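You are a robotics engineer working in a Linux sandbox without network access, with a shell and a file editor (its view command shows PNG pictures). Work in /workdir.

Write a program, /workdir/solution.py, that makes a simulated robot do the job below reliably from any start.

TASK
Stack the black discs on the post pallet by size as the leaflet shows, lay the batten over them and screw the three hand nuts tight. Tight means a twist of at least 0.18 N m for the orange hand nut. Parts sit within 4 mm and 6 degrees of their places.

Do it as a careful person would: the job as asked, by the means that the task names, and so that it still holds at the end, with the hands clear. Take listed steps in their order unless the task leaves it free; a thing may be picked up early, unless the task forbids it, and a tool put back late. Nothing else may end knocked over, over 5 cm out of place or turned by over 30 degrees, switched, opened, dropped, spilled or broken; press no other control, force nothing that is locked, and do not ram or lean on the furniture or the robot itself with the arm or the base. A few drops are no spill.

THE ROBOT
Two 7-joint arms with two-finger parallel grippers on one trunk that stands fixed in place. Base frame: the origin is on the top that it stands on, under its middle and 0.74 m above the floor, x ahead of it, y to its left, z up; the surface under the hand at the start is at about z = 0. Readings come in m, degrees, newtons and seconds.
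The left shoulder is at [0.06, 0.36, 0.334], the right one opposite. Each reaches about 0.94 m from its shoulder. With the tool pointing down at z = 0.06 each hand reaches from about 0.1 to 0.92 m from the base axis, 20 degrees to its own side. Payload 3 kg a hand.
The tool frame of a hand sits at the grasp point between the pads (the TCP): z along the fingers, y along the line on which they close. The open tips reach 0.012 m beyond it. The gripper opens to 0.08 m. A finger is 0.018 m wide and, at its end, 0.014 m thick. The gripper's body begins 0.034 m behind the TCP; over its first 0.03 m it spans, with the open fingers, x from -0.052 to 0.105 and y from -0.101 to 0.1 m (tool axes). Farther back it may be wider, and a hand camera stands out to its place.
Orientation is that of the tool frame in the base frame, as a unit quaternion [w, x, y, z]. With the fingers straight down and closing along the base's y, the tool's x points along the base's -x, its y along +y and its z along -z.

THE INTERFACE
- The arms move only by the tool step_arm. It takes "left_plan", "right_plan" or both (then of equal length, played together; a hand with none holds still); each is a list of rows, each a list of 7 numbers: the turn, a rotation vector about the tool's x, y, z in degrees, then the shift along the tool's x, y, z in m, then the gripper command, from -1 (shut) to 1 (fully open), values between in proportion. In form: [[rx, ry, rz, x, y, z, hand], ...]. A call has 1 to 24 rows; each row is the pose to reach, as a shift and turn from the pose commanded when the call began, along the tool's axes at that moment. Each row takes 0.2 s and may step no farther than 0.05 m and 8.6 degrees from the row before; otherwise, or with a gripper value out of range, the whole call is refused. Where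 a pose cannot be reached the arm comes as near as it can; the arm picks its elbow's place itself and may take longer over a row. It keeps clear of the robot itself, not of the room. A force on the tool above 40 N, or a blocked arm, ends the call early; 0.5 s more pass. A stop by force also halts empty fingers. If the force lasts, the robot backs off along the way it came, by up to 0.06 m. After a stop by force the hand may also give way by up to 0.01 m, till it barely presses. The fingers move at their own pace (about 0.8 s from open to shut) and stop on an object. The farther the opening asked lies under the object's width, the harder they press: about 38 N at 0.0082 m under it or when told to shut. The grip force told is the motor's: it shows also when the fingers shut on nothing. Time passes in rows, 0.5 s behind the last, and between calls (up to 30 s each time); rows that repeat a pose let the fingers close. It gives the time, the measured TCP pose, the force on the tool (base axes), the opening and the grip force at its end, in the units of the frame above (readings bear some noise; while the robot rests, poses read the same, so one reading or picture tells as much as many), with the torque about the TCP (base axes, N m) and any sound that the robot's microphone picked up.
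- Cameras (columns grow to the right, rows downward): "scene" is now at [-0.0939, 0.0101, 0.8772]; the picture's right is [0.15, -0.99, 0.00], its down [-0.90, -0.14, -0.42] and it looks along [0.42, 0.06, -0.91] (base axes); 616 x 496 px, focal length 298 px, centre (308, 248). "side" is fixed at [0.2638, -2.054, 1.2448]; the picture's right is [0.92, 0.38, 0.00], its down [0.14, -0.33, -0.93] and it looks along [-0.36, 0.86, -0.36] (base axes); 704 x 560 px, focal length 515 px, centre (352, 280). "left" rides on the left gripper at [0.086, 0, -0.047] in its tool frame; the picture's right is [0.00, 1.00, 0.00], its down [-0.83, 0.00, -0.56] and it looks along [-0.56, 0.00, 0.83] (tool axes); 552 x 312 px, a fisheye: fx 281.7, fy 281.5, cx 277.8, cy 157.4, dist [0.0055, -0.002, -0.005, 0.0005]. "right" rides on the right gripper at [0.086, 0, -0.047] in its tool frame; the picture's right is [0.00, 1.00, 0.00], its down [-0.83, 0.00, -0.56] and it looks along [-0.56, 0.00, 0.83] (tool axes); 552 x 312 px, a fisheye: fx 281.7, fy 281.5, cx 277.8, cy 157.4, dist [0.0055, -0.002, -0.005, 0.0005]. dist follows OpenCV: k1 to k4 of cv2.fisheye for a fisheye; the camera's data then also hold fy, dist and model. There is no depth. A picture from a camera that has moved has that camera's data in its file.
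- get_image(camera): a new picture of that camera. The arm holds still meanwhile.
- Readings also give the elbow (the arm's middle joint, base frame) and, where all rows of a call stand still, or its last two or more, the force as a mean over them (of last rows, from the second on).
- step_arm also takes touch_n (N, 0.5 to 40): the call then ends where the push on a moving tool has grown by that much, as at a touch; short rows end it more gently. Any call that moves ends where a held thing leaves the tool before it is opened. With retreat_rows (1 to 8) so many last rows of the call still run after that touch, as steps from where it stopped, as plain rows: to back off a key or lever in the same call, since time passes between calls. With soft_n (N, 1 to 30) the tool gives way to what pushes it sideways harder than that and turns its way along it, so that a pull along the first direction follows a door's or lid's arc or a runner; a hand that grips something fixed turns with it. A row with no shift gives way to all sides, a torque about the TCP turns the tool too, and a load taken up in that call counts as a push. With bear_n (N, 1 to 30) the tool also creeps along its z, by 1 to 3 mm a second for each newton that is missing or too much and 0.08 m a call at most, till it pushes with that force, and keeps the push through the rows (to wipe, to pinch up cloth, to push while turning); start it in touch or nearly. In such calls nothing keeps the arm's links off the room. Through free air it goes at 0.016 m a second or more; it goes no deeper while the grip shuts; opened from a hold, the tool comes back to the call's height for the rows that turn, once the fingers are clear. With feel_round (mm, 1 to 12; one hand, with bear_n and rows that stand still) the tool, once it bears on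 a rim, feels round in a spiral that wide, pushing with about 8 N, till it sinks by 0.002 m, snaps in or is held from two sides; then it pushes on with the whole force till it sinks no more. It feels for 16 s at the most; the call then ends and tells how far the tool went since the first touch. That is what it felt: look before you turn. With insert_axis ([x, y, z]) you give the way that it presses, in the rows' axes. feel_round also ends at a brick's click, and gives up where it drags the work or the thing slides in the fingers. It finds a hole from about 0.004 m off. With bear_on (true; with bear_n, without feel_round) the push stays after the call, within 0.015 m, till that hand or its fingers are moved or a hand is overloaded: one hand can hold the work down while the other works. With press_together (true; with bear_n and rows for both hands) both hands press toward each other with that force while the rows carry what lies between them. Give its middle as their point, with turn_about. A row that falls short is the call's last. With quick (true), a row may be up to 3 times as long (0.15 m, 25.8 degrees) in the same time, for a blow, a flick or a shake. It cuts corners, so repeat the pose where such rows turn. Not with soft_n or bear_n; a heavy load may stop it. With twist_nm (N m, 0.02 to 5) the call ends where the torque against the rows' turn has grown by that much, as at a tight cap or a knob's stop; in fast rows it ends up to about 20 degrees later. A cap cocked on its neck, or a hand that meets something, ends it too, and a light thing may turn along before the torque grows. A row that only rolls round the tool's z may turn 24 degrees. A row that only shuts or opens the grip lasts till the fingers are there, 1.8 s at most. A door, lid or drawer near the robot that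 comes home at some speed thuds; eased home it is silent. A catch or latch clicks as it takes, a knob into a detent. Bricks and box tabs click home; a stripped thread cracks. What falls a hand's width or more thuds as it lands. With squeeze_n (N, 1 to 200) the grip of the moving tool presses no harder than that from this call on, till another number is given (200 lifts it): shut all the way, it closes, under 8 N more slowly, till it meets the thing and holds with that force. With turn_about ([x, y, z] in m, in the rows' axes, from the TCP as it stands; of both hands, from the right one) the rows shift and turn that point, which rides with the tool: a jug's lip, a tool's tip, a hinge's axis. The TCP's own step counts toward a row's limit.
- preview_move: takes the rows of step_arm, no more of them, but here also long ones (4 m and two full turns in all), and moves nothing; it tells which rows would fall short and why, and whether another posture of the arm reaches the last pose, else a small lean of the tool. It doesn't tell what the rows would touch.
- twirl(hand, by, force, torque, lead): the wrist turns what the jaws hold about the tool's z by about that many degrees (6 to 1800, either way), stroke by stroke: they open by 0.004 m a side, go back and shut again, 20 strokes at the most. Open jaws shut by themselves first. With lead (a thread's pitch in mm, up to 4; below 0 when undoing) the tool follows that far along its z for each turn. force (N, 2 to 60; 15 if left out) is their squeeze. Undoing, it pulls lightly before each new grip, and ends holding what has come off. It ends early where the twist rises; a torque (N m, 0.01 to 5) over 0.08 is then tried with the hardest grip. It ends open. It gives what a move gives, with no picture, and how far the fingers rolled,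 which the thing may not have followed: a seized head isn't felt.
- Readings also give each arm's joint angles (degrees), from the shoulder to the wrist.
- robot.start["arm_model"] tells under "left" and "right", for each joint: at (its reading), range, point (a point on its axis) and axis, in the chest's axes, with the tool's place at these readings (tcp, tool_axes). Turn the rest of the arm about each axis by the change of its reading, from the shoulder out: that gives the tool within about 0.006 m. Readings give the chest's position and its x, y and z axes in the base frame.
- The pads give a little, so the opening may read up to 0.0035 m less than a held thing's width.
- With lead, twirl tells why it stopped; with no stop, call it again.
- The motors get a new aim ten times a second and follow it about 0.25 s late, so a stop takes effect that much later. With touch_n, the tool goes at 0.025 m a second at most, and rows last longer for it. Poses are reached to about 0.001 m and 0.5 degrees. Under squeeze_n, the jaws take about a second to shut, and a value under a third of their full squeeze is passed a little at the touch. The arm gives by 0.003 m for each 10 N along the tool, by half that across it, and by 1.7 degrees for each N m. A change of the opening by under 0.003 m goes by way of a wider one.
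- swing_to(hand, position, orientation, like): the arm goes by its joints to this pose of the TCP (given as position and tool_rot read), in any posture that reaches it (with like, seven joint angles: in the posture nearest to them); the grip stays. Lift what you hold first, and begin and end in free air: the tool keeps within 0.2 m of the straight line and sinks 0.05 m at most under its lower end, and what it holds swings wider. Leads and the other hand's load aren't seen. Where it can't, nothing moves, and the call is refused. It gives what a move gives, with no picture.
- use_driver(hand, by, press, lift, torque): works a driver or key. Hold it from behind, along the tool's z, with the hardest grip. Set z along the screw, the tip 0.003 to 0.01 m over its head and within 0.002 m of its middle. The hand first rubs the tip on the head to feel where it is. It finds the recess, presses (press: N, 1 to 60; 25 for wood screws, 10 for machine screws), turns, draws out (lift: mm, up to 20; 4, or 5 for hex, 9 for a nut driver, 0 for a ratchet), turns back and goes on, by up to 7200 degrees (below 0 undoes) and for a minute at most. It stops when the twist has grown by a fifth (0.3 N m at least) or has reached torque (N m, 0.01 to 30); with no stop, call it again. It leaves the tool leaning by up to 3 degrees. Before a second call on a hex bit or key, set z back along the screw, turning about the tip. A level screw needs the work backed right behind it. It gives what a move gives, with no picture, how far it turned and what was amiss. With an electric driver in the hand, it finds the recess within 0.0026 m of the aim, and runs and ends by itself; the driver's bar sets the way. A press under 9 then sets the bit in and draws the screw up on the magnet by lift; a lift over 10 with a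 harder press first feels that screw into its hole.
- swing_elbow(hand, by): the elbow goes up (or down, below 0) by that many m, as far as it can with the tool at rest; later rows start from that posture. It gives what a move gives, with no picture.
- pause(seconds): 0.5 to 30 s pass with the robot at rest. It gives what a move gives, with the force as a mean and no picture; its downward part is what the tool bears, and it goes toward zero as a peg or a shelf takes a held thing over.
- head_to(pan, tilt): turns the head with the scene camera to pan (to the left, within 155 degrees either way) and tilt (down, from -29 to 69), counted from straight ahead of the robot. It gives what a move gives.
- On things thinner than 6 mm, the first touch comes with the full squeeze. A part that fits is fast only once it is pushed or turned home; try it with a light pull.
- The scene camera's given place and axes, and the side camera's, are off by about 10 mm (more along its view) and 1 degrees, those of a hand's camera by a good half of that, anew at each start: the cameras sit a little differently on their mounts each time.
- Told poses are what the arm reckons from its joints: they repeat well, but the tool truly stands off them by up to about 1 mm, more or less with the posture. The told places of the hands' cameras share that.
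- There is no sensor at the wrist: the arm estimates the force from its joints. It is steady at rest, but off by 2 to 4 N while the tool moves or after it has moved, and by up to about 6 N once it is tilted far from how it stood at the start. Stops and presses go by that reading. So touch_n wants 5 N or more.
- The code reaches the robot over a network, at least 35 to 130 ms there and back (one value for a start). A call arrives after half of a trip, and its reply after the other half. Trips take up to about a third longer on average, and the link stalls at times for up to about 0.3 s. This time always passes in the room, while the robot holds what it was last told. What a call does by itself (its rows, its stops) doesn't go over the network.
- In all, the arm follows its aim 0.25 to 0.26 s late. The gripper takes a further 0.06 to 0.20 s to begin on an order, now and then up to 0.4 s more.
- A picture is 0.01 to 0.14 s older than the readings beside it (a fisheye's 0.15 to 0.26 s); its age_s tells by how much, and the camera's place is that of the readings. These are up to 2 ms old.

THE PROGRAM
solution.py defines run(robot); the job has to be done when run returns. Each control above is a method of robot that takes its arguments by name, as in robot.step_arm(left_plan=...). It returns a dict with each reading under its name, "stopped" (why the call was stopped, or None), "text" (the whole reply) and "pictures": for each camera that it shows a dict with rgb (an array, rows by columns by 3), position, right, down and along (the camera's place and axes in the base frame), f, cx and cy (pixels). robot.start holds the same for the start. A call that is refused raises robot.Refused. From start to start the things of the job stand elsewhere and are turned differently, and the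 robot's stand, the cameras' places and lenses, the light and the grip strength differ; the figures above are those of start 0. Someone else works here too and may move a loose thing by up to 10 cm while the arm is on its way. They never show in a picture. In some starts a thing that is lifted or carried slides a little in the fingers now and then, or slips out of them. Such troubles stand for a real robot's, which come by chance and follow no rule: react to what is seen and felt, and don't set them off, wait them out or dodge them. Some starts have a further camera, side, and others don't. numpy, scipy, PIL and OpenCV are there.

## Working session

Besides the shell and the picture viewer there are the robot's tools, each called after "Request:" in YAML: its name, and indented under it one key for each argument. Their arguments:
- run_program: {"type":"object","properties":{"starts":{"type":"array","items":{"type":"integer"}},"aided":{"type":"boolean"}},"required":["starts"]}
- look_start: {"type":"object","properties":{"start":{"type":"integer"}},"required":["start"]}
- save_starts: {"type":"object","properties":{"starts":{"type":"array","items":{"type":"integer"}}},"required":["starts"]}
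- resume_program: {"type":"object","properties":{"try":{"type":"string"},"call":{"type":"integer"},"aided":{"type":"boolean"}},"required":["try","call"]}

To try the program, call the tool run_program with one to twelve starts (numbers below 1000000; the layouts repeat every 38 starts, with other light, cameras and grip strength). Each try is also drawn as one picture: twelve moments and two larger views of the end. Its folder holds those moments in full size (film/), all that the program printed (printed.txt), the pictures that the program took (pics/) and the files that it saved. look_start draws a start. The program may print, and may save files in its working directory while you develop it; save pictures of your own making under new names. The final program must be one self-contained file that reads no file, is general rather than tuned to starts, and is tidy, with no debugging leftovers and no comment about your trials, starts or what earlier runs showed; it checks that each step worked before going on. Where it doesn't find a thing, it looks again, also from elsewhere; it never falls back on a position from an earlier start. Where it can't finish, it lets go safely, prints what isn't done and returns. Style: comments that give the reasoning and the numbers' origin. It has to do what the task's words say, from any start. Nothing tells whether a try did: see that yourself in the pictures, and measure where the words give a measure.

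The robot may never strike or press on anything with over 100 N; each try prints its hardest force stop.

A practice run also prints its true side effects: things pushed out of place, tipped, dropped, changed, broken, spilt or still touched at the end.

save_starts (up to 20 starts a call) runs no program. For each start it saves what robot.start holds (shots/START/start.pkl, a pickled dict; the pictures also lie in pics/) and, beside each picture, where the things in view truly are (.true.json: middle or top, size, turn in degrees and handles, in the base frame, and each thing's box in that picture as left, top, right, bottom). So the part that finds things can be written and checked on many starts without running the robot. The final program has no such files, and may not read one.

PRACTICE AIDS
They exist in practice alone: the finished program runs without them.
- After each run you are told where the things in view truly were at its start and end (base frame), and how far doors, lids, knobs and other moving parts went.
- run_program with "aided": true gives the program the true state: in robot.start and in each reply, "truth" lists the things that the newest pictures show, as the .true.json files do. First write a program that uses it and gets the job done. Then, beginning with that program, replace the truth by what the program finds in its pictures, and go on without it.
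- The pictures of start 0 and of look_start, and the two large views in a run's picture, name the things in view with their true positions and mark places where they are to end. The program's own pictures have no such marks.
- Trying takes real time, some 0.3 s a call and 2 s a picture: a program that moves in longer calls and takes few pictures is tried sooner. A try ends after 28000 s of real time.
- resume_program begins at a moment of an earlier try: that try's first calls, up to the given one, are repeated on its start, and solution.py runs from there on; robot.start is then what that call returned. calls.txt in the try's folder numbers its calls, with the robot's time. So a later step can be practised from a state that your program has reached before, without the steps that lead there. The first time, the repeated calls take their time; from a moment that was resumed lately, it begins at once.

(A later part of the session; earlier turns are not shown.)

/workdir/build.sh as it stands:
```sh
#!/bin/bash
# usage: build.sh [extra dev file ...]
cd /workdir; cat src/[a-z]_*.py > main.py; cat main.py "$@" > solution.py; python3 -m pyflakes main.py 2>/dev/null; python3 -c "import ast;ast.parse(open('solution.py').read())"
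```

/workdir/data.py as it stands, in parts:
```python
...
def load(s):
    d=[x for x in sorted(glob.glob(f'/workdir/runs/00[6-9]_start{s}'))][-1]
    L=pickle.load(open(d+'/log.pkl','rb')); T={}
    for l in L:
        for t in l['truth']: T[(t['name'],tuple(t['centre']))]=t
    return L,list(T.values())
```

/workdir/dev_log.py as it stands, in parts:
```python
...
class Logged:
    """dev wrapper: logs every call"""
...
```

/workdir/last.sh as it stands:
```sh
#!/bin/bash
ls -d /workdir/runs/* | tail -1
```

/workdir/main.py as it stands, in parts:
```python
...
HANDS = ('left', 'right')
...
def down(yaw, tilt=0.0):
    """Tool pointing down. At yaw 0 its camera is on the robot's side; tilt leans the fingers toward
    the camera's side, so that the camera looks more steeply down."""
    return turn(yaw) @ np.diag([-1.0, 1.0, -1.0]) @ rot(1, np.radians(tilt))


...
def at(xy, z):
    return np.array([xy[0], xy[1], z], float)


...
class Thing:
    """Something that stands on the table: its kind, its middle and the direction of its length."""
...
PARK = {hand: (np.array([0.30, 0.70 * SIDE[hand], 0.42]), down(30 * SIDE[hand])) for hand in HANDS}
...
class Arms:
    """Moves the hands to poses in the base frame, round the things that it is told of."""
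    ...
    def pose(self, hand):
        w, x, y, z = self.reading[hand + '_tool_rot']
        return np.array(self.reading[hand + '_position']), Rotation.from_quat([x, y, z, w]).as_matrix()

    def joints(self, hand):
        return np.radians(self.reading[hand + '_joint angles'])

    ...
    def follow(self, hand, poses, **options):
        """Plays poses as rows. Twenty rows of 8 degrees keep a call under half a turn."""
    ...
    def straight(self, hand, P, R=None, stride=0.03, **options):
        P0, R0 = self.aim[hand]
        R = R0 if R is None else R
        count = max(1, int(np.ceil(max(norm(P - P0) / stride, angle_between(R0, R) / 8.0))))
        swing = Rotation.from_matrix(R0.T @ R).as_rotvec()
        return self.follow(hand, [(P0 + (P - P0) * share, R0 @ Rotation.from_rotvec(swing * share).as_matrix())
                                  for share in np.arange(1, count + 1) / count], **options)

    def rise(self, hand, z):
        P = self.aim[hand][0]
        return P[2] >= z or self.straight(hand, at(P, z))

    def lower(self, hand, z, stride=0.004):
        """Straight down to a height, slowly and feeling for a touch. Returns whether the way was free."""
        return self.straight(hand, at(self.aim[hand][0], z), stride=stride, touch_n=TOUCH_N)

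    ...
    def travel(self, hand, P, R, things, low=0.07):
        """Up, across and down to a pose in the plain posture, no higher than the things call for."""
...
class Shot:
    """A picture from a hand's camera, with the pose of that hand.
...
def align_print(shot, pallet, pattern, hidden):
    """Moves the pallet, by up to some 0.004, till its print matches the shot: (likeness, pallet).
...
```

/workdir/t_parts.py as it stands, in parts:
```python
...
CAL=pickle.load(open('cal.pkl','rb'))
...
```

```bash
cd /workdir && cat > t12.py <<'E'
from t_parts import *
L=pickle.load(open('runs/018_start0/log.pkl','rb'))
nom=np.array([0.086,0,-0.047])
for h in HANDS:
  for i,l in enumerate(L):
    if l['h']!=h or not l['name'].startswith(('over','after')): continue
    P,R=l['pose']; p=l['pic']; C=np.array([p['right'],p['down'],p['along']]).T
    Rc=C@np.array([[0,1,0],[-0.8266,0,-0.5627],[-0.5627,0,0.8266]])
    print(i,h,l['name'],'tcp',P*1000,'cam-tcp',(p['position']-Rc@nom-P)*1000,'rot',Rotation.from_matrix(Rc@R.T).as_rotvec(degrees=True),'cam tilt',np.degrees(Rc[:2,2]),p['age_s'])
E
python3 t12.py; sed -n '20,40p' runs/018_start0/log.txt | cut -c1-150
```

```text
5 left over large tcp [405.6 193.3 189.7] cam-tcp [ 0.71 -0.25  0.25] rot [-0.02  0.02 -0.01] cam tilt [-0.   -0.24] 0.164
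6 left after large tcp [404.4 193.1 190.5] cam-tcp [ 0.91 -0.56  0.25] rot [-0.   -0.   -0.04] cam tilt [0.33 0.25] 0.17
9 left over large tcp [404.1 193.2 190.3] cam-tcp [ 1.02 -0.21  0.23] rot [-0.04  0.03 -0.04] cam tilt [-0.02 -0.15] 0.162
10 left after large tcp [404.4 192.3 190.2] cam-tcp [ 0.82 -0.25  0.2 ] rot [-0.    0.02  0.08] cam tilt [-0.04  0.23] 0.176
13 left over large tcp [404.7 193.3 190. ] cam-tcp [ 0.79 -0.36  0.47] rot [ 0.04 -0.1  -0.  ] cam tilt [0.44 0.07] 0.18
14 left after large tcp [404.7 193.3 190. ] cam-tcp [ 0.82 -0.33  0.37] rot [-0.08  0.03  0.03] cam tilt [-0.13 -0.2 ] 0.186
17 left over medium tcp [417.5  99.7 189.9] cam-tcp [ 0.84 -0.36  0.55] rot [0.01 0.04 0.  ] cam tilt [-0.03  0.01] 0.169
18 left after medium tcp [418.6  98.5 190. ] cam-tcp [ 1.02 -0.02  0.37] rot [-0.01  0.06  0.03] cam tilt [ 0.05 -0.01] 0.184
22 left over medium tcp [416.8  98.9 190.2] cam-tcp [ 1.29 -0.46  0.59] rot [-0.02  0.   -0.05] cam tilt [-0.   -0.03] 0.178
23 left after medium tcp [417.8  99.8 189.8] cam-tcp [ 0.7  -0.54  0.62] rot [-0.03 -0.02 -0.03] cam tilt [ 0.02 -0.03] 0.188
30 left over medium tcp [418.4  98.8 190.5] cam-tcp [ 0.88 -0.66  0.3 ] rot [-0.01 -0.06  0.05] cam tilt [-0.04 -0.14] 0.18
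31 left after medium tcp [417.3  99.2 190.1] cam-tcp [ 0.98 -0.17  0.62] rot [-0.01  0.04  0.01] cam tilt [ 0.43 -0.09] 0.181
35 left over small tcp [431.4   4.9 189.9] cam-tcp [ 0.82 -0.65  0.27] rot [-0.04  0.01  0.06] cam tilt [ 0.   -0.15] 0.177
36 left after small tcp [430.6   5.2 190.1] cam-tcp [ 0.82 -0.3   0.36] rot [-0.01  0.    0.01] cam tilt [ 0.03 -0.46] 0.188
47 left over small tcp [431.3   5.  190. ] cam-tcp [ 0.7  -0.19  0.61] rot [-0.01 -0.03  0.05] cam tilt [ 0.16 -0.12] 0.159
48 left after small tcp [430.6   5.4 190.4] cam-tcp [ 1.03 -0.45  0.15] rot [0.04 0.05 0.04] cam tilt [ 0.19 -0.17] 0.178
26 right over medium tcp [418.   98.9 190.3] cam-tcp [ 1.44  0.05 -0.35] rot [ 0.01  0.02 -0.04] cam tilt [-0.   -0.22] 0.168
27 right after medium tcp [416.9  98.  190. ] cam-tcp [ 1.49 -0.19 -0.17] rot [-0.06 -0.08  0.  ] cam tilt [-0.28  0.14] 0.188
39 right over small tcp [431.3   5.  190.3] cam-tcp [ 1.52  0.2  -0.19] rot [-0.07 -0.04 -0.01] cam tilt [0.27 0.06] 0.176
40 right after small tcp [430.5   5.  189.5] cam-tcp [ 1.64  0.11 -0.63] rot [-0.08  0.03  0.07] cam tilt [0.31 0.06] 0.164
43 right over small tcp [430.8   4.3 190.2] cam-tcp [ 1.57  0.15 -0.55] rot [ 0.02  0.02 -0.01] cam tilt [ 0.1  -0.08] 0.163
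44 right after small tcp [430.6   5.3 189.8] cam-tcp [ 1.56  0.04 -0.29] rot [-0.06 -0.01 -0.02] cam tilt [0.1  0.29] 0.183
51 right over small tcp [430.9   5.4 190.3] cam-tcp [ 1.63  0.08 -0.04] rot [ 0.1  -0.01 -0.1 ] cam tilt [0.01 0.22] 0.166
52 right after small tcp [431.    4.1 190.1] cam-tcp [ 1.6  -0.2  -0.42] rot [0.06 0.05 0.07] cam tilt [ 0.09 -0.28] 0.188
55 right over batten tcp [414.8 123.6 189.8] cam-tcp [ 1.32 -0.01 -0.33] rot [-0.09 -0.04  0.09] cam tilt [ 0.04 -0.09] 0.168
57 right after batten tcp [415.  123.6 190.3] cam-tcp [ 1.37 -0.06 -0.27] rot [-0.05 -0.04  0.  ] cam tilt [ 0.04 -0.05] 0.18
60 right over nut tcp [418.5  98.9 190. ] cam-tcp [ 1.63 -0.18 -0.66] rot [-0.08 -0.01  0.02] cam tilt [-0.11  0.03] 0.192
20 42.0 swing_to l {} [0.4824 0.4663 0.2527] F [-3.3, 0.2, -0.1] w 0.08 [-12 -16  10 156  95   1 -20]  
21 43.9 swing_to l {} [0.5227 0.4218 0.2998] F [-4.0, -0.4, -0.1] w 0.08 [-12 -20   4 152  47  28 -55]  
22 45.8 swing_to l {} [0.4446 0.4706 0.2998] F [-1.5, -3.4, 0.9] w 0.08 [-16 -24   0 148   0  55 -90]  
23 49.7 step_arm l {'left_plan': 1} [0.4446 0.4702 0.2998] F [-1.8, -3.2, 0.8] w 0.08 [-16 -24   0 148   0  55 -90]  
24 50.5 step_arm l {'left_plan': 1} [0.4446 0.4702 0.2998] F [-1.8, -2.9, 0.6] w 0.08 [-16 -24   0 148   0  55 -90]  
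25 53.9 swing_to l {} [0.5148 0.3834 0.2912] F [-3.1, -0.7, 0.8] w 0.08 [   2  -21   -7  154   48   27 -123]  
26 55.8 swing_to l {} [0.4675 0.3985 0.23  ] F [-2.0, -1.4, 2.7] w 0.08 [  13  -18   -7  160   96    1 -157]  
27 57.7 swing_to l {} [0.2792 0.3889 0.1614] F [-0.3, -3.2, -0.2] w 0.08 [  34  -15  -18  166  143  -27 -190]  
28 59.4 swing_to l {} [0.2551 0.4151 0.0542] F [-1.5, -1.7, 2.3] w 0.08 [  20   21   -6  156  144  -21 -190]  
29 get_image l
30 61.9 step_arm l {'left_plan': 9, 'touch_n': 7} [0.2554 0.416  0.0198] F [-2.5, -3.4, 1.7] w 0.08 [  22   28   -4  156  134  -16 -176]  
31 63.5 step_arm l {'left_plan': 1} [0.2555 0.416  0.0198] F [-1.7, -3.4, 2.3] w 0.0581 [  22   28   -4  156  134  -16 -176]  
32 64.5 step_arm l {'left_plan': 2} [0.2555 0.4157 0.0553] F [-1.8, -2.6, -1.2] w 0.0581 [  12   21    3  157  137  -22 -183]  
33 68.4 step_arm l {'left_plan': 15} [0.2342 0.5829 0.0547] F [-1.5, -3.5, 0.3] w 0.0581 [ -37   26    7  143  139  -30 -195]  
34 70.8 step_arm l {'left_plan': 9, 'touch_n': 7} [0.234  0.5831 0.0204] F [-2.3, -3.2, 1.1] w 0.0581 [ -33   32    4  142  134  -26 -189]  
35 71.9 step_arm l {'left_plan': 1} [0.234  0.5831 0.0204] F [-1.8, -2.5, 1.6] w 0.08 [ -33   32    4  141  135  -26 -189]  
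36 72.9 step_arm l {'left_plan': 2} [0.2346 0.583  0.0552] F [-2.4, -2.5, -0.6] w 0.08 [ -38   26    9  143  138  -30 -194]  
37 76.1 swing_to l {} [0.281  0.6148 0.2164] F [-2.0, -1.5, -1.6] w 0.08 [ -28  -10    2  154  132  -27 -189]  
38 77.9 swing_to l {} [0.3901 0.6988 0.2846] F [-3.2, -0.9, -1.0] w 0.08 [ -35  -14    0  152   89    0 -157]  
39 79.7 swing_to l {} [0.4158 0.6815 0.3135] F [-2.6, -0.8, 1.5] w 0.08 [ -42  -19   -1  150   43   28 -122]  
40 81.5 swing_to l {} [0.3061 0.6749 0.3003] F [-0.5, -1.6, 0.9] w 0.08 [-52 -24   0 148   0  55 -90]  
```

```bash
cd /workdir && cat > dev_t.py <<'E'
def run(robot):
    robot=Logged(robot); a=Arms(robot); h='right'; T=[Thing('leaflet',np.array([0.68,0.1]),-90),Thing('pallet',np.array([.418,.099]),-82)]
    out=open('out.txt','w'); LOG=[]
    def st(tag,P,R):
        p,r=a.pose(h); print('%-10s'%tag,'%.2f'%a.reading['time'],((p-P)*1000).round(1),Rotation.from_matrix(r@R.T).as_rotvec(degrees=True).round(2),np.degrees(a.joints(h)).round(1),file=out,flush=True)
    def pause(P,R,n=2):
        for i in range(n): a.reading=robot.pause(seconds=0.5); st(' pause',P,R)
    def pic(tag):
        r=robot.get_image(camera=h); LOG.append(dict(h=h,pic=r['pictures'][h],pose=a.pose(h),name=tag,opening=0.08)); pickle.dump(LOG,open('log.pkl','wb'))
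    for k in HANDS: a.rise(k,0.42)
    a.travel('left',*PARK['left'],T)
    P=np.array([0.431,0.005,0.19]); R=down(8)
    for rep in range(2):
        a.travel(h,np.array([0.3,-0.5,0.1]),down(-60+100*rep),T)
        a.travel(h,P,R,T); st('travel',P,R); pic('travel'); pause(P,R,3); pic('rest')
        for i in range(3): a.follow(h,[a.aim[h]]); st('same1',P,R); pic('same1'); pause(P,R,1)
        for i in range(2): a.follow(h,[a.aim[h]]*4); st('same4',P,R); pic('same4')
        for i in range(3):
            now,axes=a.pose(h); aim,aa=a.aim[h]; a.straight(h,aim+P-now,R@axes.T@aa); st('corr',P,R); pic('corr'); pause(P,R,1); pic('rest')
        for z in (0.15,0.19,0.15,0.19):
            a.straight(h,at(P,z),R); st('z',at(P,z),R); pause(at(P,z),R,1)
        for z in (0.18,0.17,0.16,0.15):
            a.lower(h,z); st('lower',at(P,z),R)
E
./build.sh dev_log.py dev_t.py
```

```text
(no output)
```

Request:
run_program:
  starts: [0]

```text
start 0: the program crashed; ended at 7 s after 3 calls; force stops 0; side effects: none; picture: runs/024_start0/film.png
truly, at the start (base frame, m): post pallet middle [0.418, 0.099, 0.062], turned -82.0 degrees; large black disc middle [0.195, 0.408, 0.01], turned -44.0 degrees; large black disc middle [0.281, -0.154, 0.01], turned -141.0 degrees; large black disc middle [0.49, 0.328, 0.01], turned 36.0 degrees; medium black disc middle [0.361, -0.318, 0.008], turned -3.0 degrees; medium black disc middle [0.359, 0.372, 0.008], turned -158.0 degrees; medium black disc middle [0.528, -0.234, 0.008], turned 81.0 degrees; medium black disc middle [0.387, 0.571, 0.008], turned -15.0 degrees; small black disc middle [0.28, 0.507, 0.006], turned -12.0 degrees; small black disc middle [0.387, -0.192, 0.006], turned 93.0 degrees;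 small black disc middle [0.52, -0.124, 0.006], turned -114.0 degrees; small black disc middle [0.421, 0.449, 0.006], turned 146.0 degrees; small black disc middle [0.413, -0.417, 0.006], turned 137.0 degrees; clamp batten middle [0.182, 0.078, 0.006], turned -19.0 degrees; orange hand nut middle [0.161, -0.024, 0.008], turned -89.0 degrees; orange hand nut middle [0.246, -0.061, 0.008], turned 72.0 degrees
truly, at the end (base frame, m): post pallet middle [0.418, 0.099, 0.062], turned -82.0 degrees; large black disc middle [0.195, 0.408, 0.01], turned -44.0 degrees; large black disc middle [0.281, -0.154, 0.01], turned -141.0 degrees; large black disc middle [0.49, 0.328, 0.01], turned 36.0 degrees; medium black disc middle [0.361, -0.318, 0.008], turned -3.0 degrees; medium black disc middle [0.359, 0.372, 0.008], turned -158.0 degrees; medium black disc middle [0.528, -0.234, 0.008], turned 81.0 degrees; medium black disc middle [0.387, 0.571, 0.008], turned -15.0 degrees; small black disc middle [0.28, 0.507, 0.006], turned -12.0 degrees; small black disc middle [0.387, -0.192, 0.006], turned 93.0 degrees; small black disc middle [0.52, -0.124, 0.006], turned -114.0 degrees; small black disc middle [0.421, 0.449, 0.006], turned 146.0 degrees; small black disc middle [0.413, -0.417, 0.006], turned 137.0 degrees; clamp batten middle [0.182, 0.078, 0.006], turned -19.0 degrees; orange hand nut middle [0.161, -0.024, 0.008], turned -89.0 degrees; orange hand nut middle [0.246, -0.061, 0.008], turned 72.0 degrees
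Traceback (most recent call last):
  File "solution.py", line 966, in run
    a.travel(h,np.array([0.3,-0.5,0.1]),down(-60+100*rep),T)
    ~~~~~~~~^^^^^^^^^^^^^^^^^^^^^^^^^^^^^^^^^^^^^^^^^^^^^^^^
  File "solution.py", line 438, in travel
    raise Setback('no free way for the %s hand' % hand)
<run_path>.Setback: no free way for the right hand
```

```bash
cd /workdir && sed -i 's/np.array(\[0.3,-0.5,0.1\])/np.array([0.45,-0.5,0.1])/' dev_t.py && ./build.sh dev_log.py dev_t.py
```

```text
(no output)
```

Request:
run_program:
  starts: [0]
  aided: true

```text
start 0: the program ran to its end; ended at 84 s after 92 calls; force stops 0; side effects: none; picture: runs/025_start0/film.png
truly, at the start (base frame, m): post pallet middle [0.418, 0.099, 0.062], turned -82.0 degrees; large black disc middle [0.195, 0.408, 0.01], turned -44.0 degrees; large black disc middle [0.281, -0.154, 0.01], turned -141.0 degrees; large black disc middle [0.49, 0.328, 0.01], turned 36.0 degrees; medium black disc middle [0.361, -0.318, 0.008], turned -3.0 degrees; medium black disc middle [0.359, 0.372, 0.008], turned -158.0 degrees; medium black disc middle [0.528, -0.234, 0.008], turned 81.0 degrees; medium black disc middle [0.387, 0.571, 0.008], turned -15.0 degrees; small black disc middle [0.28, 0.507, 0.006], turned -12.0 degrees; small black disc middle [0.387, -0.192, 0.006], turned 93.0 degrees; small black disc middle [0.52, -0.124, 0.006], turned -114.0 degrees; small black disc middle [0.421, 0.449, 0.006], turned 146.0 degrees; small black disc middle [0.413, -0.417, 0.006], turned 137.0 degrees; clamp batten middle [0.182, 0.078, 0.006], turned -19.0 degrees; orange hand nut middle [0.161, -0.024, 0.008], turned -89.0 degrees; orange hand nut middle [0.246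, -0.061, 0.008], turned 72.0 degrees
truly, at the end (base frame, m): post pallet middle [0.418, 0.099, 0.062], turned -82.0 degrees; large black disc middle [0.195, 0.408, 0.01], turned -44.0 degrees; large black disc middle [0.281, -0.154, 0.01], turned -141.0 degrees; large black disc middle [0.49, 0.328, 0.01], turned 36.0 degrees; medium black disc middle [0.361, -0.318, 0.008], turned -3.0 degrees; medium black disc middle [0.359, 0.372, 0.008], turned -158.0 degrees; medium black disc middle [0.528, -0.234, 0.008], turned 81.0 degrees; medium black disc middle [0.387, 0.571, 0.008], turned -15.0 degrees; small black disc middle [0.28, 0.507, 0.006], turned -12.0 degrees; small black disc middle [0.387, -0.192, 0.006], turned 93.0 degrees; small black disc middle [0.52, -0.124, 0.006], turned -114.0 degrees; small black disc middle [0.421, 0.449, 0.006], turned 146.0 degrees; small black disc middle [0.413, -0.417, 0.006], turned 137.0 degrees; clamp batten middle [0.182, 0.078, 0.006], turned -19.0 degrees; orange hand nut middle [0.161, -0.024, 0.008], turned -89.0 degrees; orange hand nut middle [0.246, -0.061, 0.008], turned 72.0 degrees
```

```bash
cd /workdir && head -36 $(./last.sh)/out.txt; cat > t13.py <<'E'
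from t_parts import *
import subprocess
L=pickle.load(open(subprocess.getoutput('./last.sh')+'/log.pkl','rb')); h='right'; pal0=Thing('pallet',CAL[0,h][1],CAL[0,h][2])
for l in L:
    sh=Shot(l['pic'],l['pose'],0.08,CAL[0,h][0]); like,p=align_print(sh,pal0,CAL[0,h][3],posts_of)
    print(l['name'],(p.xy-pal0.xy)*1000,end='; ')
E
python3 t13.py
```

```text
travel     13.30 [ 0.  -0.2 -0.2] [-0.11 -0.01 -0.2 ] [ 19.4   8.   25.  132.5  -5.3  40.5  40.5]
 pause     14.50 [ 0.2 -0.3 -0.2] [-0.11 -0.01 -0.2 ] [ 19.4   8.   25.  132.5  -5.3  40.4  40.5]
 pause     15.50 [ 0.2 -0.3 -0.2] [-0.11 -0.01 -0.2 ] [ 19.4   8.   25.  132.5  -5.3  40.4  40.5]
 pause     16.60 [ 0.2 -0.3 -0.2] [-0.11 -0.01 -0.2 ] [ 19.4   8.   25.  132.5  -5.3  40.4  40.5]
same1      17.40 [ 0.2 -0.3 -0.2] [-0.11 -0.01 -0.2 ] [ 19.4   8.   25.  132.5  -5.3  40.4  40.5]
 pause     18.60 [ 0.2 -0.3 -0.2] [-0.11 -0.01 -0.2 ] [ 19.4   8.   25.  132.5  -5.3  40.4  40.5]
same1      19.30 [ 0.2 -0.3 -0.2] [-0.11 -0.01 -0.2 ] [ 19.4   8.   25.  132.5  -5.3  40.4  40.5]
 pause     20.50 [ 0.2 -0.3 -0.2] [-0.11 -0.01 -0.2 ] [ 19.4   8.   25.  132.5  -5.3  40.4  40.5]
same1      21.20 [ 0.2 -0.3 -0.2] [-0.11 -0.01 -0.2 ] [ 19.4   8.   25.  132.5  -5.3  40.4  40.5]
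 pause     22.40 [ 0.2 -0.3 -0.2] [-0.11 -0.01 -0.2 ] [ 19.4   8.   25.  132.5  -5.3  40.4  40.5]
same4      23.70 [ 0.1 -0.3 -0.2] [-0.11 -0.01 -0.2 ] [ 19.4   8.   25.  132.5  -5.3  40.4  40.5]
same4      25.10 [ 0.2 -0.3 -0.2] [-0.11 -0.01 -0.2 ] [ 19.4   8.   25.  132.5  -5.3  40.4  40.5]
corr       26.00 [ 0.2 -0.3 -0.2] [-0.11 -0.01  0.26] [ 19.4   8.   25.1 132.5  -5.3  40.4  40. ]
 pause     27.10 [ 0.1 -0.3 -0.2] [-0.11 -0.01  0.26] [ 19.4   8.   25.1 132.5  -5.3  40.4  40. ]
corr       28.00 [-0.1  0.3  0.3] [ 0.33  0.14 -0.2 ] [ 19.3   7.9  25.1 132.7  -4.6  40.1  40. ]
 pause     29.10 [0.  0.3 0.2] [ 0.33  0.14 -0.2 ] [ 19.3   7.9  25.1 132.7  -4.6  40.   40. ]
corr       29.90 [0.  0.4 0.3] [-0.11 -0.01 -0.2 ] [ 19.5   8.   25.  132.4  -5.3  40.5  40.6]
 pause     31.10 [-0.1  0.3  0.3] [-0.11 -0.01 -0.2 ] [ 19.5   8.   25.1 132.4  -5.3  40.5  40.6]
z          32.10 [0.3 0.2 0.4] [-0.11 -0.01 -0.2 ] [ 20.4  13.1  23.7 133.1  -9.2  35.2  43.2]
 pause     33.20 [0.1 0.  0.4] [-0.11 -0.01 -0.2 ] [ 20.4  13.1  23.7 133.2  -9.2  35.2  43.2]
z          34.10 [-0.5 -0.6 -0.2] [-0.11 -0.01 -0.2 ] [ 19.5   7.9  25.  132.7  -5.2  40.3  40.5]
 pause     35.20 [-0.3 -0.4 -0.4] [-0.11 -0.01 -0.2 ] [ 19.5   8.   25.  132.6  -5.3  40.4  40.5]
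z          36.10 [-0.1 -0.2  0. ] [-0.12  0.11 -0.2 ] [ 20.4  13.2  23.6 133.2  -9.2  35.2  43.2]
 pause     37.20 [-0.2 -0.3  0.2] [-0.11 -0.01 -0.2 ] [ 20.4  13.1  23.6 133.2  -9.2  35.2  43.2]
z          38.20 [-0.6 -0.6 -0.2] [-0.11 -0.01 -0.2 ] [ 19.5   7.9  25.  132.7  -5.2  40.3  40.5]
 pause     39.20 [-0.5 -0.4 -0.3] [-0.11 -0.01 -0.2 ] [ 19.6   8.   24.9 132.6  -5.2  40.4  40.5]
lower      40.40 [ 0.2 -0.1  0.5] [-0.11 -0.01 -0.2 ] [ 19.7   9.2  24.7 132.7  -6.1  39.1  41.1]
lower      41.60 [ 0.2 -0.3  0.1] [-0.11 -0.01 -0.2 ] [ 19.9  10.5  24.3 132.9  -7.1  37.8  41.7]
lower      42.70 [ 0.3 -0.3  0.3] [-0.12  0.11 -0.2 ] [ 20.2  11.8  23.9 133.1  -8.1  36.5  42.4]
lower      43.90 [-0.3 -0.3  0.2] [-0.11 -0.01 -0.2 ] [ 20.5  13.   23.6 133.2  -9.1  35.2  43.2]
travel     53.10 [-0.3  0.  -0.3] [-0.22 -0.13  0.02] [ 26.4   7.7  18.2 132.6  -4.   40.2  39.4]
 pause     54.30 [-0.1 -0.1 -0.2] [-0.11 -0.12  0.02] [ 26.3   7.6  18.2 132.6  -3.9  40.2  39.3]
 pause     55.40 [-0.1 -0.1 -0.2] [-0.11 -0.12  0.02] [ 26.3   7.6  18.2 132.6  -3.9  40.2  39.3]
 pause     56.40 [-0.1 -0.1 -0.2] [-0.11 -0.12  0.02] [ 26.3   7.6  18.2 132.6  -3.9  40.2  39.3]
same1      57.40 [-0.1 -0.1 -0.2] [-0.11 -0.12  0.02] [ 26.3   7.6  18.2 132.6  -3.9  40.2  39.3]
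 pause     58.50 [-0.1 -0.1 -0.2] [-0.11 -0.12  0.02] [ 26.3   7.6  18.2 132.6  -3.9  40.2  39.3]
travel [-0.1  -0.09]; rest [-0.13 -0.21]; same1 [-0.13 -0.21]; same1 [-0.13 -0.2 ]; same1 [-0.13 -0.22]; same4 [-0.24 -0.2 ]; same4 [-0.12 -0.22]; corr [-0.06 -0.23]; rest [-0.16 -0.17]; corr [-0.62 -0.88]; rest [-0.33 -0.31]; corr [-0.11 -0.14]; rest [-0.25 -0.22]; travel [-0.33 -0.18]; rest [-0.3  -0.04]; same1 [-0.3  -0.04]; same1 [-0.31 -0.03]; same1 [-0.3  -0.04]; same4 [-0.31 -0.04]; same4 [-0.31 -0.04]; corr [-0.31 -0.04]; rest [-0.3  -0.03]; corr [-0.36 -0.2 ]; rest [-0.33 -0.05]; corr [-0.41 -0.2 ]; rest [-0.4  -0.26]; 
```

```bash
cd /workdir
ls -d runs/0[12][0-9]*| tail -8; for d in runs/021* runs/022*; do echo == $d; awk '/^def run/{f=1} f' $d/solution.py | tail -42 | cut -c1-220; done; cat runs/022*/out.txt 2>/dev/null | head -70 | cut -c1-120
```

```text
runs/020_start0
runs/021_start0
runs/022_start0
runs/023_start1
runs/023_start2
runs/023_start3
runs/024_start0
runs/025_start0
== runs/021_start0
def run(robot):
    robot=Logged(robot); h='right'; a=Arms(robot); a.jaws[h]=0
    P,R=a.aim[h]; y0=yaw_of(R); tw=twist_of(h,P,y0)
    def roll(by,dz,step=24,pre=None,post=None,**kw):
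        n=int(np.ceil(abs(by)/step)); P0,R0=a.aim[h]; rows=[]
        if pre is not None: a.jaws[h]=pre; rows.append([0,0,0,0,0,0,pre/0.04-1])
        rows+=[[0,0,by*k/n,0,0,dz*k/n,a.jaws[h]/0.04-1] for k in range(1,n+1)]
        if post is not None: a.jaws[h]=post; rows+=[rows[-1],rows[-1][:6]+[post/0.04-1]]
        r=robot.step_arm(**{h+'_plan':rows},**kw); return a.note(h,r,(P0-[0,0,dz],turn(-by)@R0))
    def tr():
        t=robot.get_image(camera=h)['truth']; robot.say([(x['centre'],x['yaw']) for x in t if ('nut' in x['name'] or 'pallet' in x['name']) and x['centre'][2]>0.05])
    first=100-tw; total=first
    roll(first,first/360*0.00125,post=0.04,twist_nm=0.35,squeeze_n=12)
    for i in range(9):
        roll(-300,0); y1=yaw_of(a.pose(h)[1])
        ok=roll(300,300/360*0.00125,pre=0,post=0.04,twist_nm=0.35)
        if i in(0,5,6) or not ok: tr()
        if not ok: robot.say('stopped after',total+(y1-yaw_of(a.pose(h)[1]))%360); break
        total+=300
    y=yaw_of(a.pose(h)[1])
    a.grip(h,0.04); robot.say('open',a.reading[h+'_wrist_torque'])
    if twist_of(h,P,y)>-20: roll(-120,0)
    a.grip(h,0,squeeze_n=200); robot.say('shut',a.reading[h+'_wrist_torque'])
    for i in range(12):
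        roll(8,0,step=4); r=a.reading
        robot.say(i,'yaw',round(yaw_of(a.pose(h)[1]),1),'T',r[h+'_wrist_torque'],'w',r[h+'_opening'],r[h+'_grip_force'])
        if i%2==1: tr()
        if 'crack' in r['text']: break
    a.grip(h,0.04); robot.say(a.reading[h+'_wrist_torque']); tr()
== runs/022_start0
def run(robot):
    robot=Logged(robot); h='right'; a=Arms(robot); a.jaws[h]=0.04
    def roll(by,dz,step=24,**kw):
        n=int(np.ceil(abs(by)/step)); P0,R0=a.aim[h]
        rows=[[0,0,by*k/n,0,0,dz*k/n,a.jaws[h]/0.04-1] for k in range(1,n+1)]
        r=robot.step_arm(**{h+'_plan':rows},**kw); return a.note(h,r,(P0-[0,0,dz],turn(-by)@R0))
    def tr(t): return [(x['yaw']) for x in t if ('nut' in x['name'] or 'pallet' in x['name']) and x['centre'][2]>0.05]
    robot.get_image(camera=h)
    roll(-180,0); a.grip(h,0,squeeze_n=200); robot.say('shut',a.reading[h+'_wrist_torque'])
    for i in range(22):
        roll(4,0,step=4); r=a.reading; t=tr(r['truth'])
        robot.say('Q',i,'yaw',round(yaw_of(a.pose(h)[1]),1),'T',r[h+'_wrist_torque'][2],'w',r[h+'_opening'],t,t[1]-t[0])
    a.grip(h,0.04); robot.say('Q',a.reading[h+'_wrist_torque'],tr(robot.get_image(camera=h)['truth']))
```

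```bash
cd /workdir && grep -v '^   # *$' runs/021*/log.txt | cut -c1-170 | awk 'NR<=14 || (NR>=26 && NR<=44)'; echo; grep ' Q ' runs/022*/log.txt | cut -c1-100
```

```text
[8.6] 1 619.4 step_arm r {'right_plan': 5, 'twist_nm': 0.35, 'squeeze_n': 12} [0.4179 0.0993 0.1292] F [1.2, -0.1, 1.2] w 0.0402 [ 56  23  -4 120   2  37  98]  
   #  [0.17, 0.17, 0.21]
[1.8] 2 622.6 step_arm r {'right_plan': 13} [0.418  0.0992 0.1292] F [0.5, -1.1, -0.2] w 0.0402 [   6   33   47  118  -36   44 -177]  
[21.0] 3 627.4 step_arm r {'right_plan': 16, 'twist_nm': 0.35} [0.4182 0.0991 0.128 ] F [0.8, -0.1, -0.4] w 0.0402 [ 55  23  -3 120   2  37  99]  
   #  [-0.11, 0.03, 0.21]
[1.6] 4 get_image r
   # [([0.418, 0.099, 0.062], -82.0), ([0.418, 0.099, 0.12], 161.0)]
[2.0] 5 630.6 step_arm r {'right_plan': 13} [0.4184 0.0995 0.1281] F [0.9, -0.6, -0.5] w 0.0402 [   6   33   47  119  -36   43 -177]  
[23.4] 6 635.4 step_arm r {'right_plan': 16, 'twist_nm': 0.35} [0.4177 0.0993 0.1274] F [0.3, -0.7, -0.2] w 0.0402 [ 56  23  -3 120   2  37  99]  
   #  [-0.02, 0.19, 0.15]
[2.1] 7 638.5 step_arm r {'right_plan': 13} [0.418  0.0991 0.1276] F [0.3, -1.0, -1.4] w 0.0402 [   6   33   47  119  -36   43 -177]  
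[27.2] 8 643.3 step_arm r {'right_plan': 16, 'twist_nm': 0.35} [0.4179 0.0991 0.1262] F [1.1, -0.7, -0.6] w 0.0402 [ 56  23  -4 120   2  37  98]  
   #  [0.16, 0.12, -0.04]
[2.5] 9 646.5 step_arm r {'right_plan': 13} [0.418  0.0992 0.1262] F [0.0, -0.4, 0.8] w 0.0402 [   7   33   46  119  -36   43 -177]  
[28.8] 17 675.5 step_arm r {'right_plan': 16, 'twist_nm': 0.35} [0.4184 0.0992 0.1222] F [-0.2, -1.2, -0.1] w 0.0402 [ 56  24  -4 120   3  36  98]  
   #  [-0.01, 0.03, 0.1]
[1.5] 18 get_image r
   # [([0.418, 0.099, 0.062], -82.0), ([0.418, 0.099, 0.114], 160.0)]
[2.9] 19 678.8 step_arm r {'right_plan': 13} [0.4181 0.0988 0.1222] F [0.6, -1.5, -1.4] w 0.0402 [   7   34   46  119  -36   43 -176]  
[23.8] 20 684.8 step_arm r {'right_plan': 16, 'twist_nm': 0.35} [0.418  0.0994 0.1211] F [0.7, -0.7, -0.7] w 0.0398 [ 56  24  -4 120   3  36  98]  
   #  [0.27, 0.09, -0.05]
[2.7] 21 688.0 step_arm r {'right_plan': 13} [0.4178 0.0992 0.1214] F [0.0, 1.0, -1.6] w 0.0398 [   7   34   46  118  -37   43 -176]  
[28.9] 22 694.0 step_arm r {'right_plan': 16, 'twist_nm': 0.35} [0.4177 0.0998 0.12  ] F [0.7, 0.1, -0.6] w 0.0398 [ 59  24  -7 120   4  36  98]  
   #  [-0.16, 0.03, 0.0]
[0.7] 23 694.7 step_arm r {'right_plan': 1} [0.4177 0.0997 0.12  ] F [0.6, 0.3, -0.4] w 0.0398 [ 59  24  -7 120   4  36  98]  
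   # open [-0.21, 0.02, 0.0]
[2.0] 24 696.3 step_arm r {'right_plan': 5} [0.418  0.0995 0.1201] F [0.2, -0.3, 0.3] w 0.0398 [ 37  25  15 120 -11  37 -13]  
[3.5] 25 697.2 step_arm r {'right_plan': 1, 'squeeze_n': 200} [0.4182 0.0993 0.1204] F [-0.9, -1.7, 1.8] w 0.0293 [ 37  25  15 120 -11  37 -12]  
   # shut [-0.06, 0.19, -0.04]
[5.6] 26 698.2 step_arm r {'right_plan': 2} [0.4185 0.0995 0.1202] F [1.0, -0.2, 1.1] w 0.0293 [ 38  25  14 120 -10  37  -6]  
   # 0 yaw 65.0 T [-0.23, 0.13, 0.29] w 0.0293 37.7
[7.1] 27 699.1 step_arm r {'right_plan': 2} [0.4185 0.0994 0.1202] F [-0.4, -1.6, 0.7] w 0.0293 [ 40  24  13 120  -9  37   1]  
   # 1 yaw 57.2 T [-0.19, -0.18, 0.35] w 0.0293 37.6

   # Q 0 yaw 128.2 T -0.15 w 0.0296 [-82.0, 156.0] 238.0
   # Q 1 yaw 124.5 T -0.12 w 0.0296 [-82.0, 152.0] 234.0
   # Q 2 yaw 120.5 T -0.16 w 0.0296 [-82.0, 149.0] 231.0
   # Q 3 yaw 116.2 T -0.01 w 0.0296 [-82.0, 144.0] 226.0
   # Q 4 yaw 112.5 T 0.06 w 0.0296 [-82.0, 141.0] 223.0
   # Q 5 yaw 108.6 T 0.29 w 0.0296 [-82.0, 137.0] 219.0
   # Q 6 yaw 104.8 T 0.19 w 0.0296 [-82.0, 133.0] 215.0
   # Q 7 yaw 100.7 T 0.17 w 0.0296 [-82.0, 129.0] 211.0
   # Q 8 yaw 96.6 T -0.03 w 0.0296 [-82.0, 127.0] 209.0
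   # Q 9 yaw 92.4 T 0.09 w 0.0296 [-82.0, 126.0] 208.0
   # Q 10 yaw 88.5 T 0.17 w 0.0293 [-82.0, 126.0] 208.0
   # Q 11 yaw 84.3 T -0.07 w 0.0289 [-82.0, 126.0] 208.0
   # Q 12 yaw 80.9 T 0.13 w 0.0289 [-82.0, 126.0] 208.0
   # Q 13 yaw 76.9 T 0.11 w 0.0289 [-82.0, 123.0] 205.0
   # Q 14 yaw 72.9 T 0.44 w 0.0289 [-82.0, 119.0] 201.0
   # Q 15 yaw 69.1 T 0.22 w 0.0289 [-82.0, 116.0] 198.0
   # Q 16 yaw 65.3 T 0.47 w 0.0289 [-82.0, 113.0] 195.0
   # Q 17 yaw 60.9 T 0.47 w 0.0293 [-82.0, 110.0] 192.0
   # Q 18 yaw 57.0 T 0.39 w 0.0293 [-82.0, 109.0] 191.0
   # Q 19 yaw 53.0 T 0.19 w 0.0296 [-82.0, 109.0] 191.0
   # Q 20 yaw 48.8 T 0.24 w 0.0296 [-82.0, 109.0] 191.0
   # Q 21 yaw 44.6 T 0.07 w 0.0296 [-82.0, 109.0] 191.0
   # Q [-0.1, -0.05, -0.12] [-82.0, 109.0]
```

```bash
cd /workdir && grep -h -A1 twirl runs/019*/log.txt runs/020*/log.txt | cut -c1-420 | head -20; echo; sed -n '44,80p' runs/021*/log.txt | grep '#' | cut -c1-120 | head -24
```

```text
[167.1] 1 671.9 twirl r {'by': 720, 'force': 15, 'torque': 0.25, 'lead': 1.25} [0.4176 0.0991 0.1283] F [1.3, -2.6, -1.0] w 0.046 [ 60  23  -8 120   4  38  42]  
   # fingers rolled: 720.0 | strokes: 6 [0.23, 0.2, -0.05]
--
[202.3] 3 727.0 twirl r {'by': 720, 'force': 15, 'torque': 0.25, 'lead': 1.25} [0.4181 0.0988 0.1271] F [-0.1, -0.9, -1.6] w 0.0472 [ 62  23  -9 120   4  38  43]  
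   # fingers rolled: 720.0 | strokes: 6 [0.12, -0.1, -0.11]
--
[205.5] 5 781.8 twirl r {'by': 720, 'force': 15, 'torque': 0.25, 'lead': 1.25} [0.4178 0.0981 0.1261] F [1.0, -0.2, -0.8] w 0.0464 [ 62  24  -9 120   4  39  43]  
   # fingers rolled: 720.0 | strokes: 6 [-0.08, 0.14, -0.03]
--
[54.2] 7 797.2 twirl r {'by': 720, 'force': 15, 'torque': 0.25, 'lead': 1.25} [0.4182 0.0982 0.1259] F [0.2, 0.5, -1.1] w 0.0452 [ 55  23  -3 119   1  39  20] the twist at the wrist rose to the torque asked for 
   # fingers rolled: 27.0 | strokes: 2 | stopped: the twist at the wrist rose to the torque asked for [-0.1, 0.06, -0.05]

   # 1 yaw 57.2 T [-0.19, -0.18, 0.35] w 0.0293 37.6
   # [([0.419, 0.099, 0.062], -92.0), ([0.419, 0.099, 0.114], 104.0)]
   # 2 yaw 48.9 T [0.02, 0.34, 0.49] w 0.0293 38.4
   # 3 yaw 40.7 T [0.29, 0.05, 0.33] w 0.0296 37.9
   # [([0.418, 0.099, 0.062], -93.0), ([0.418, 0.099, 0.114], 98.0)]
   # 4 yaw 32.5 T [-0.28, 0.25, 0.06] w 0.0296 37.8
   # 5 yaw 24.4 T [0.07, 0.38, 0.06] w 0.0293 37.7
   # [([0.418, 0.099, 0.062], -93.0), ([0.418, 0.099, 0.114], 98.0)]
   # 6 yaw 17.1 T [-0.08, 0.2, 0.54] w 0.0293 38.4
   # 7 yaw 8.6 T [-0.21, 0.17, 0.39] w 0.0296 38.1
   # [([0.418, 0.099, 0.062], -93.0), ([0.418, 0.099, 0.114], 97.0)]
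   # 8 yaw 0.7 T [-0.04, 0.17, 0.07] w 0.0296 38.4
   # 9 yaw -7.2 T [0.06, 0.03, 0.24] w 0.0293 37.9
   # [([0.418, 0.099, 0.062], -93.0), ([0.418, 0.099, 0.114], 97.0)]
   # 10 yaw -15.1 T [-0.21, 0.01, 0.36] w 0.0296 38.5
   # 11 yaw -23.2 T [0.44, 0.01, 0.25] w 0.0296 37.9
   # [([0.418, 0.099, 0.062], -93.0), ([0.418, 0.099, 0.114], 96.0)]
   # [0.16, -0.05, -0.08]
   # [([0.418, 0.099, 0.062], -93.0), ([0.418, 0.099, 0.114], 96.0)]
```

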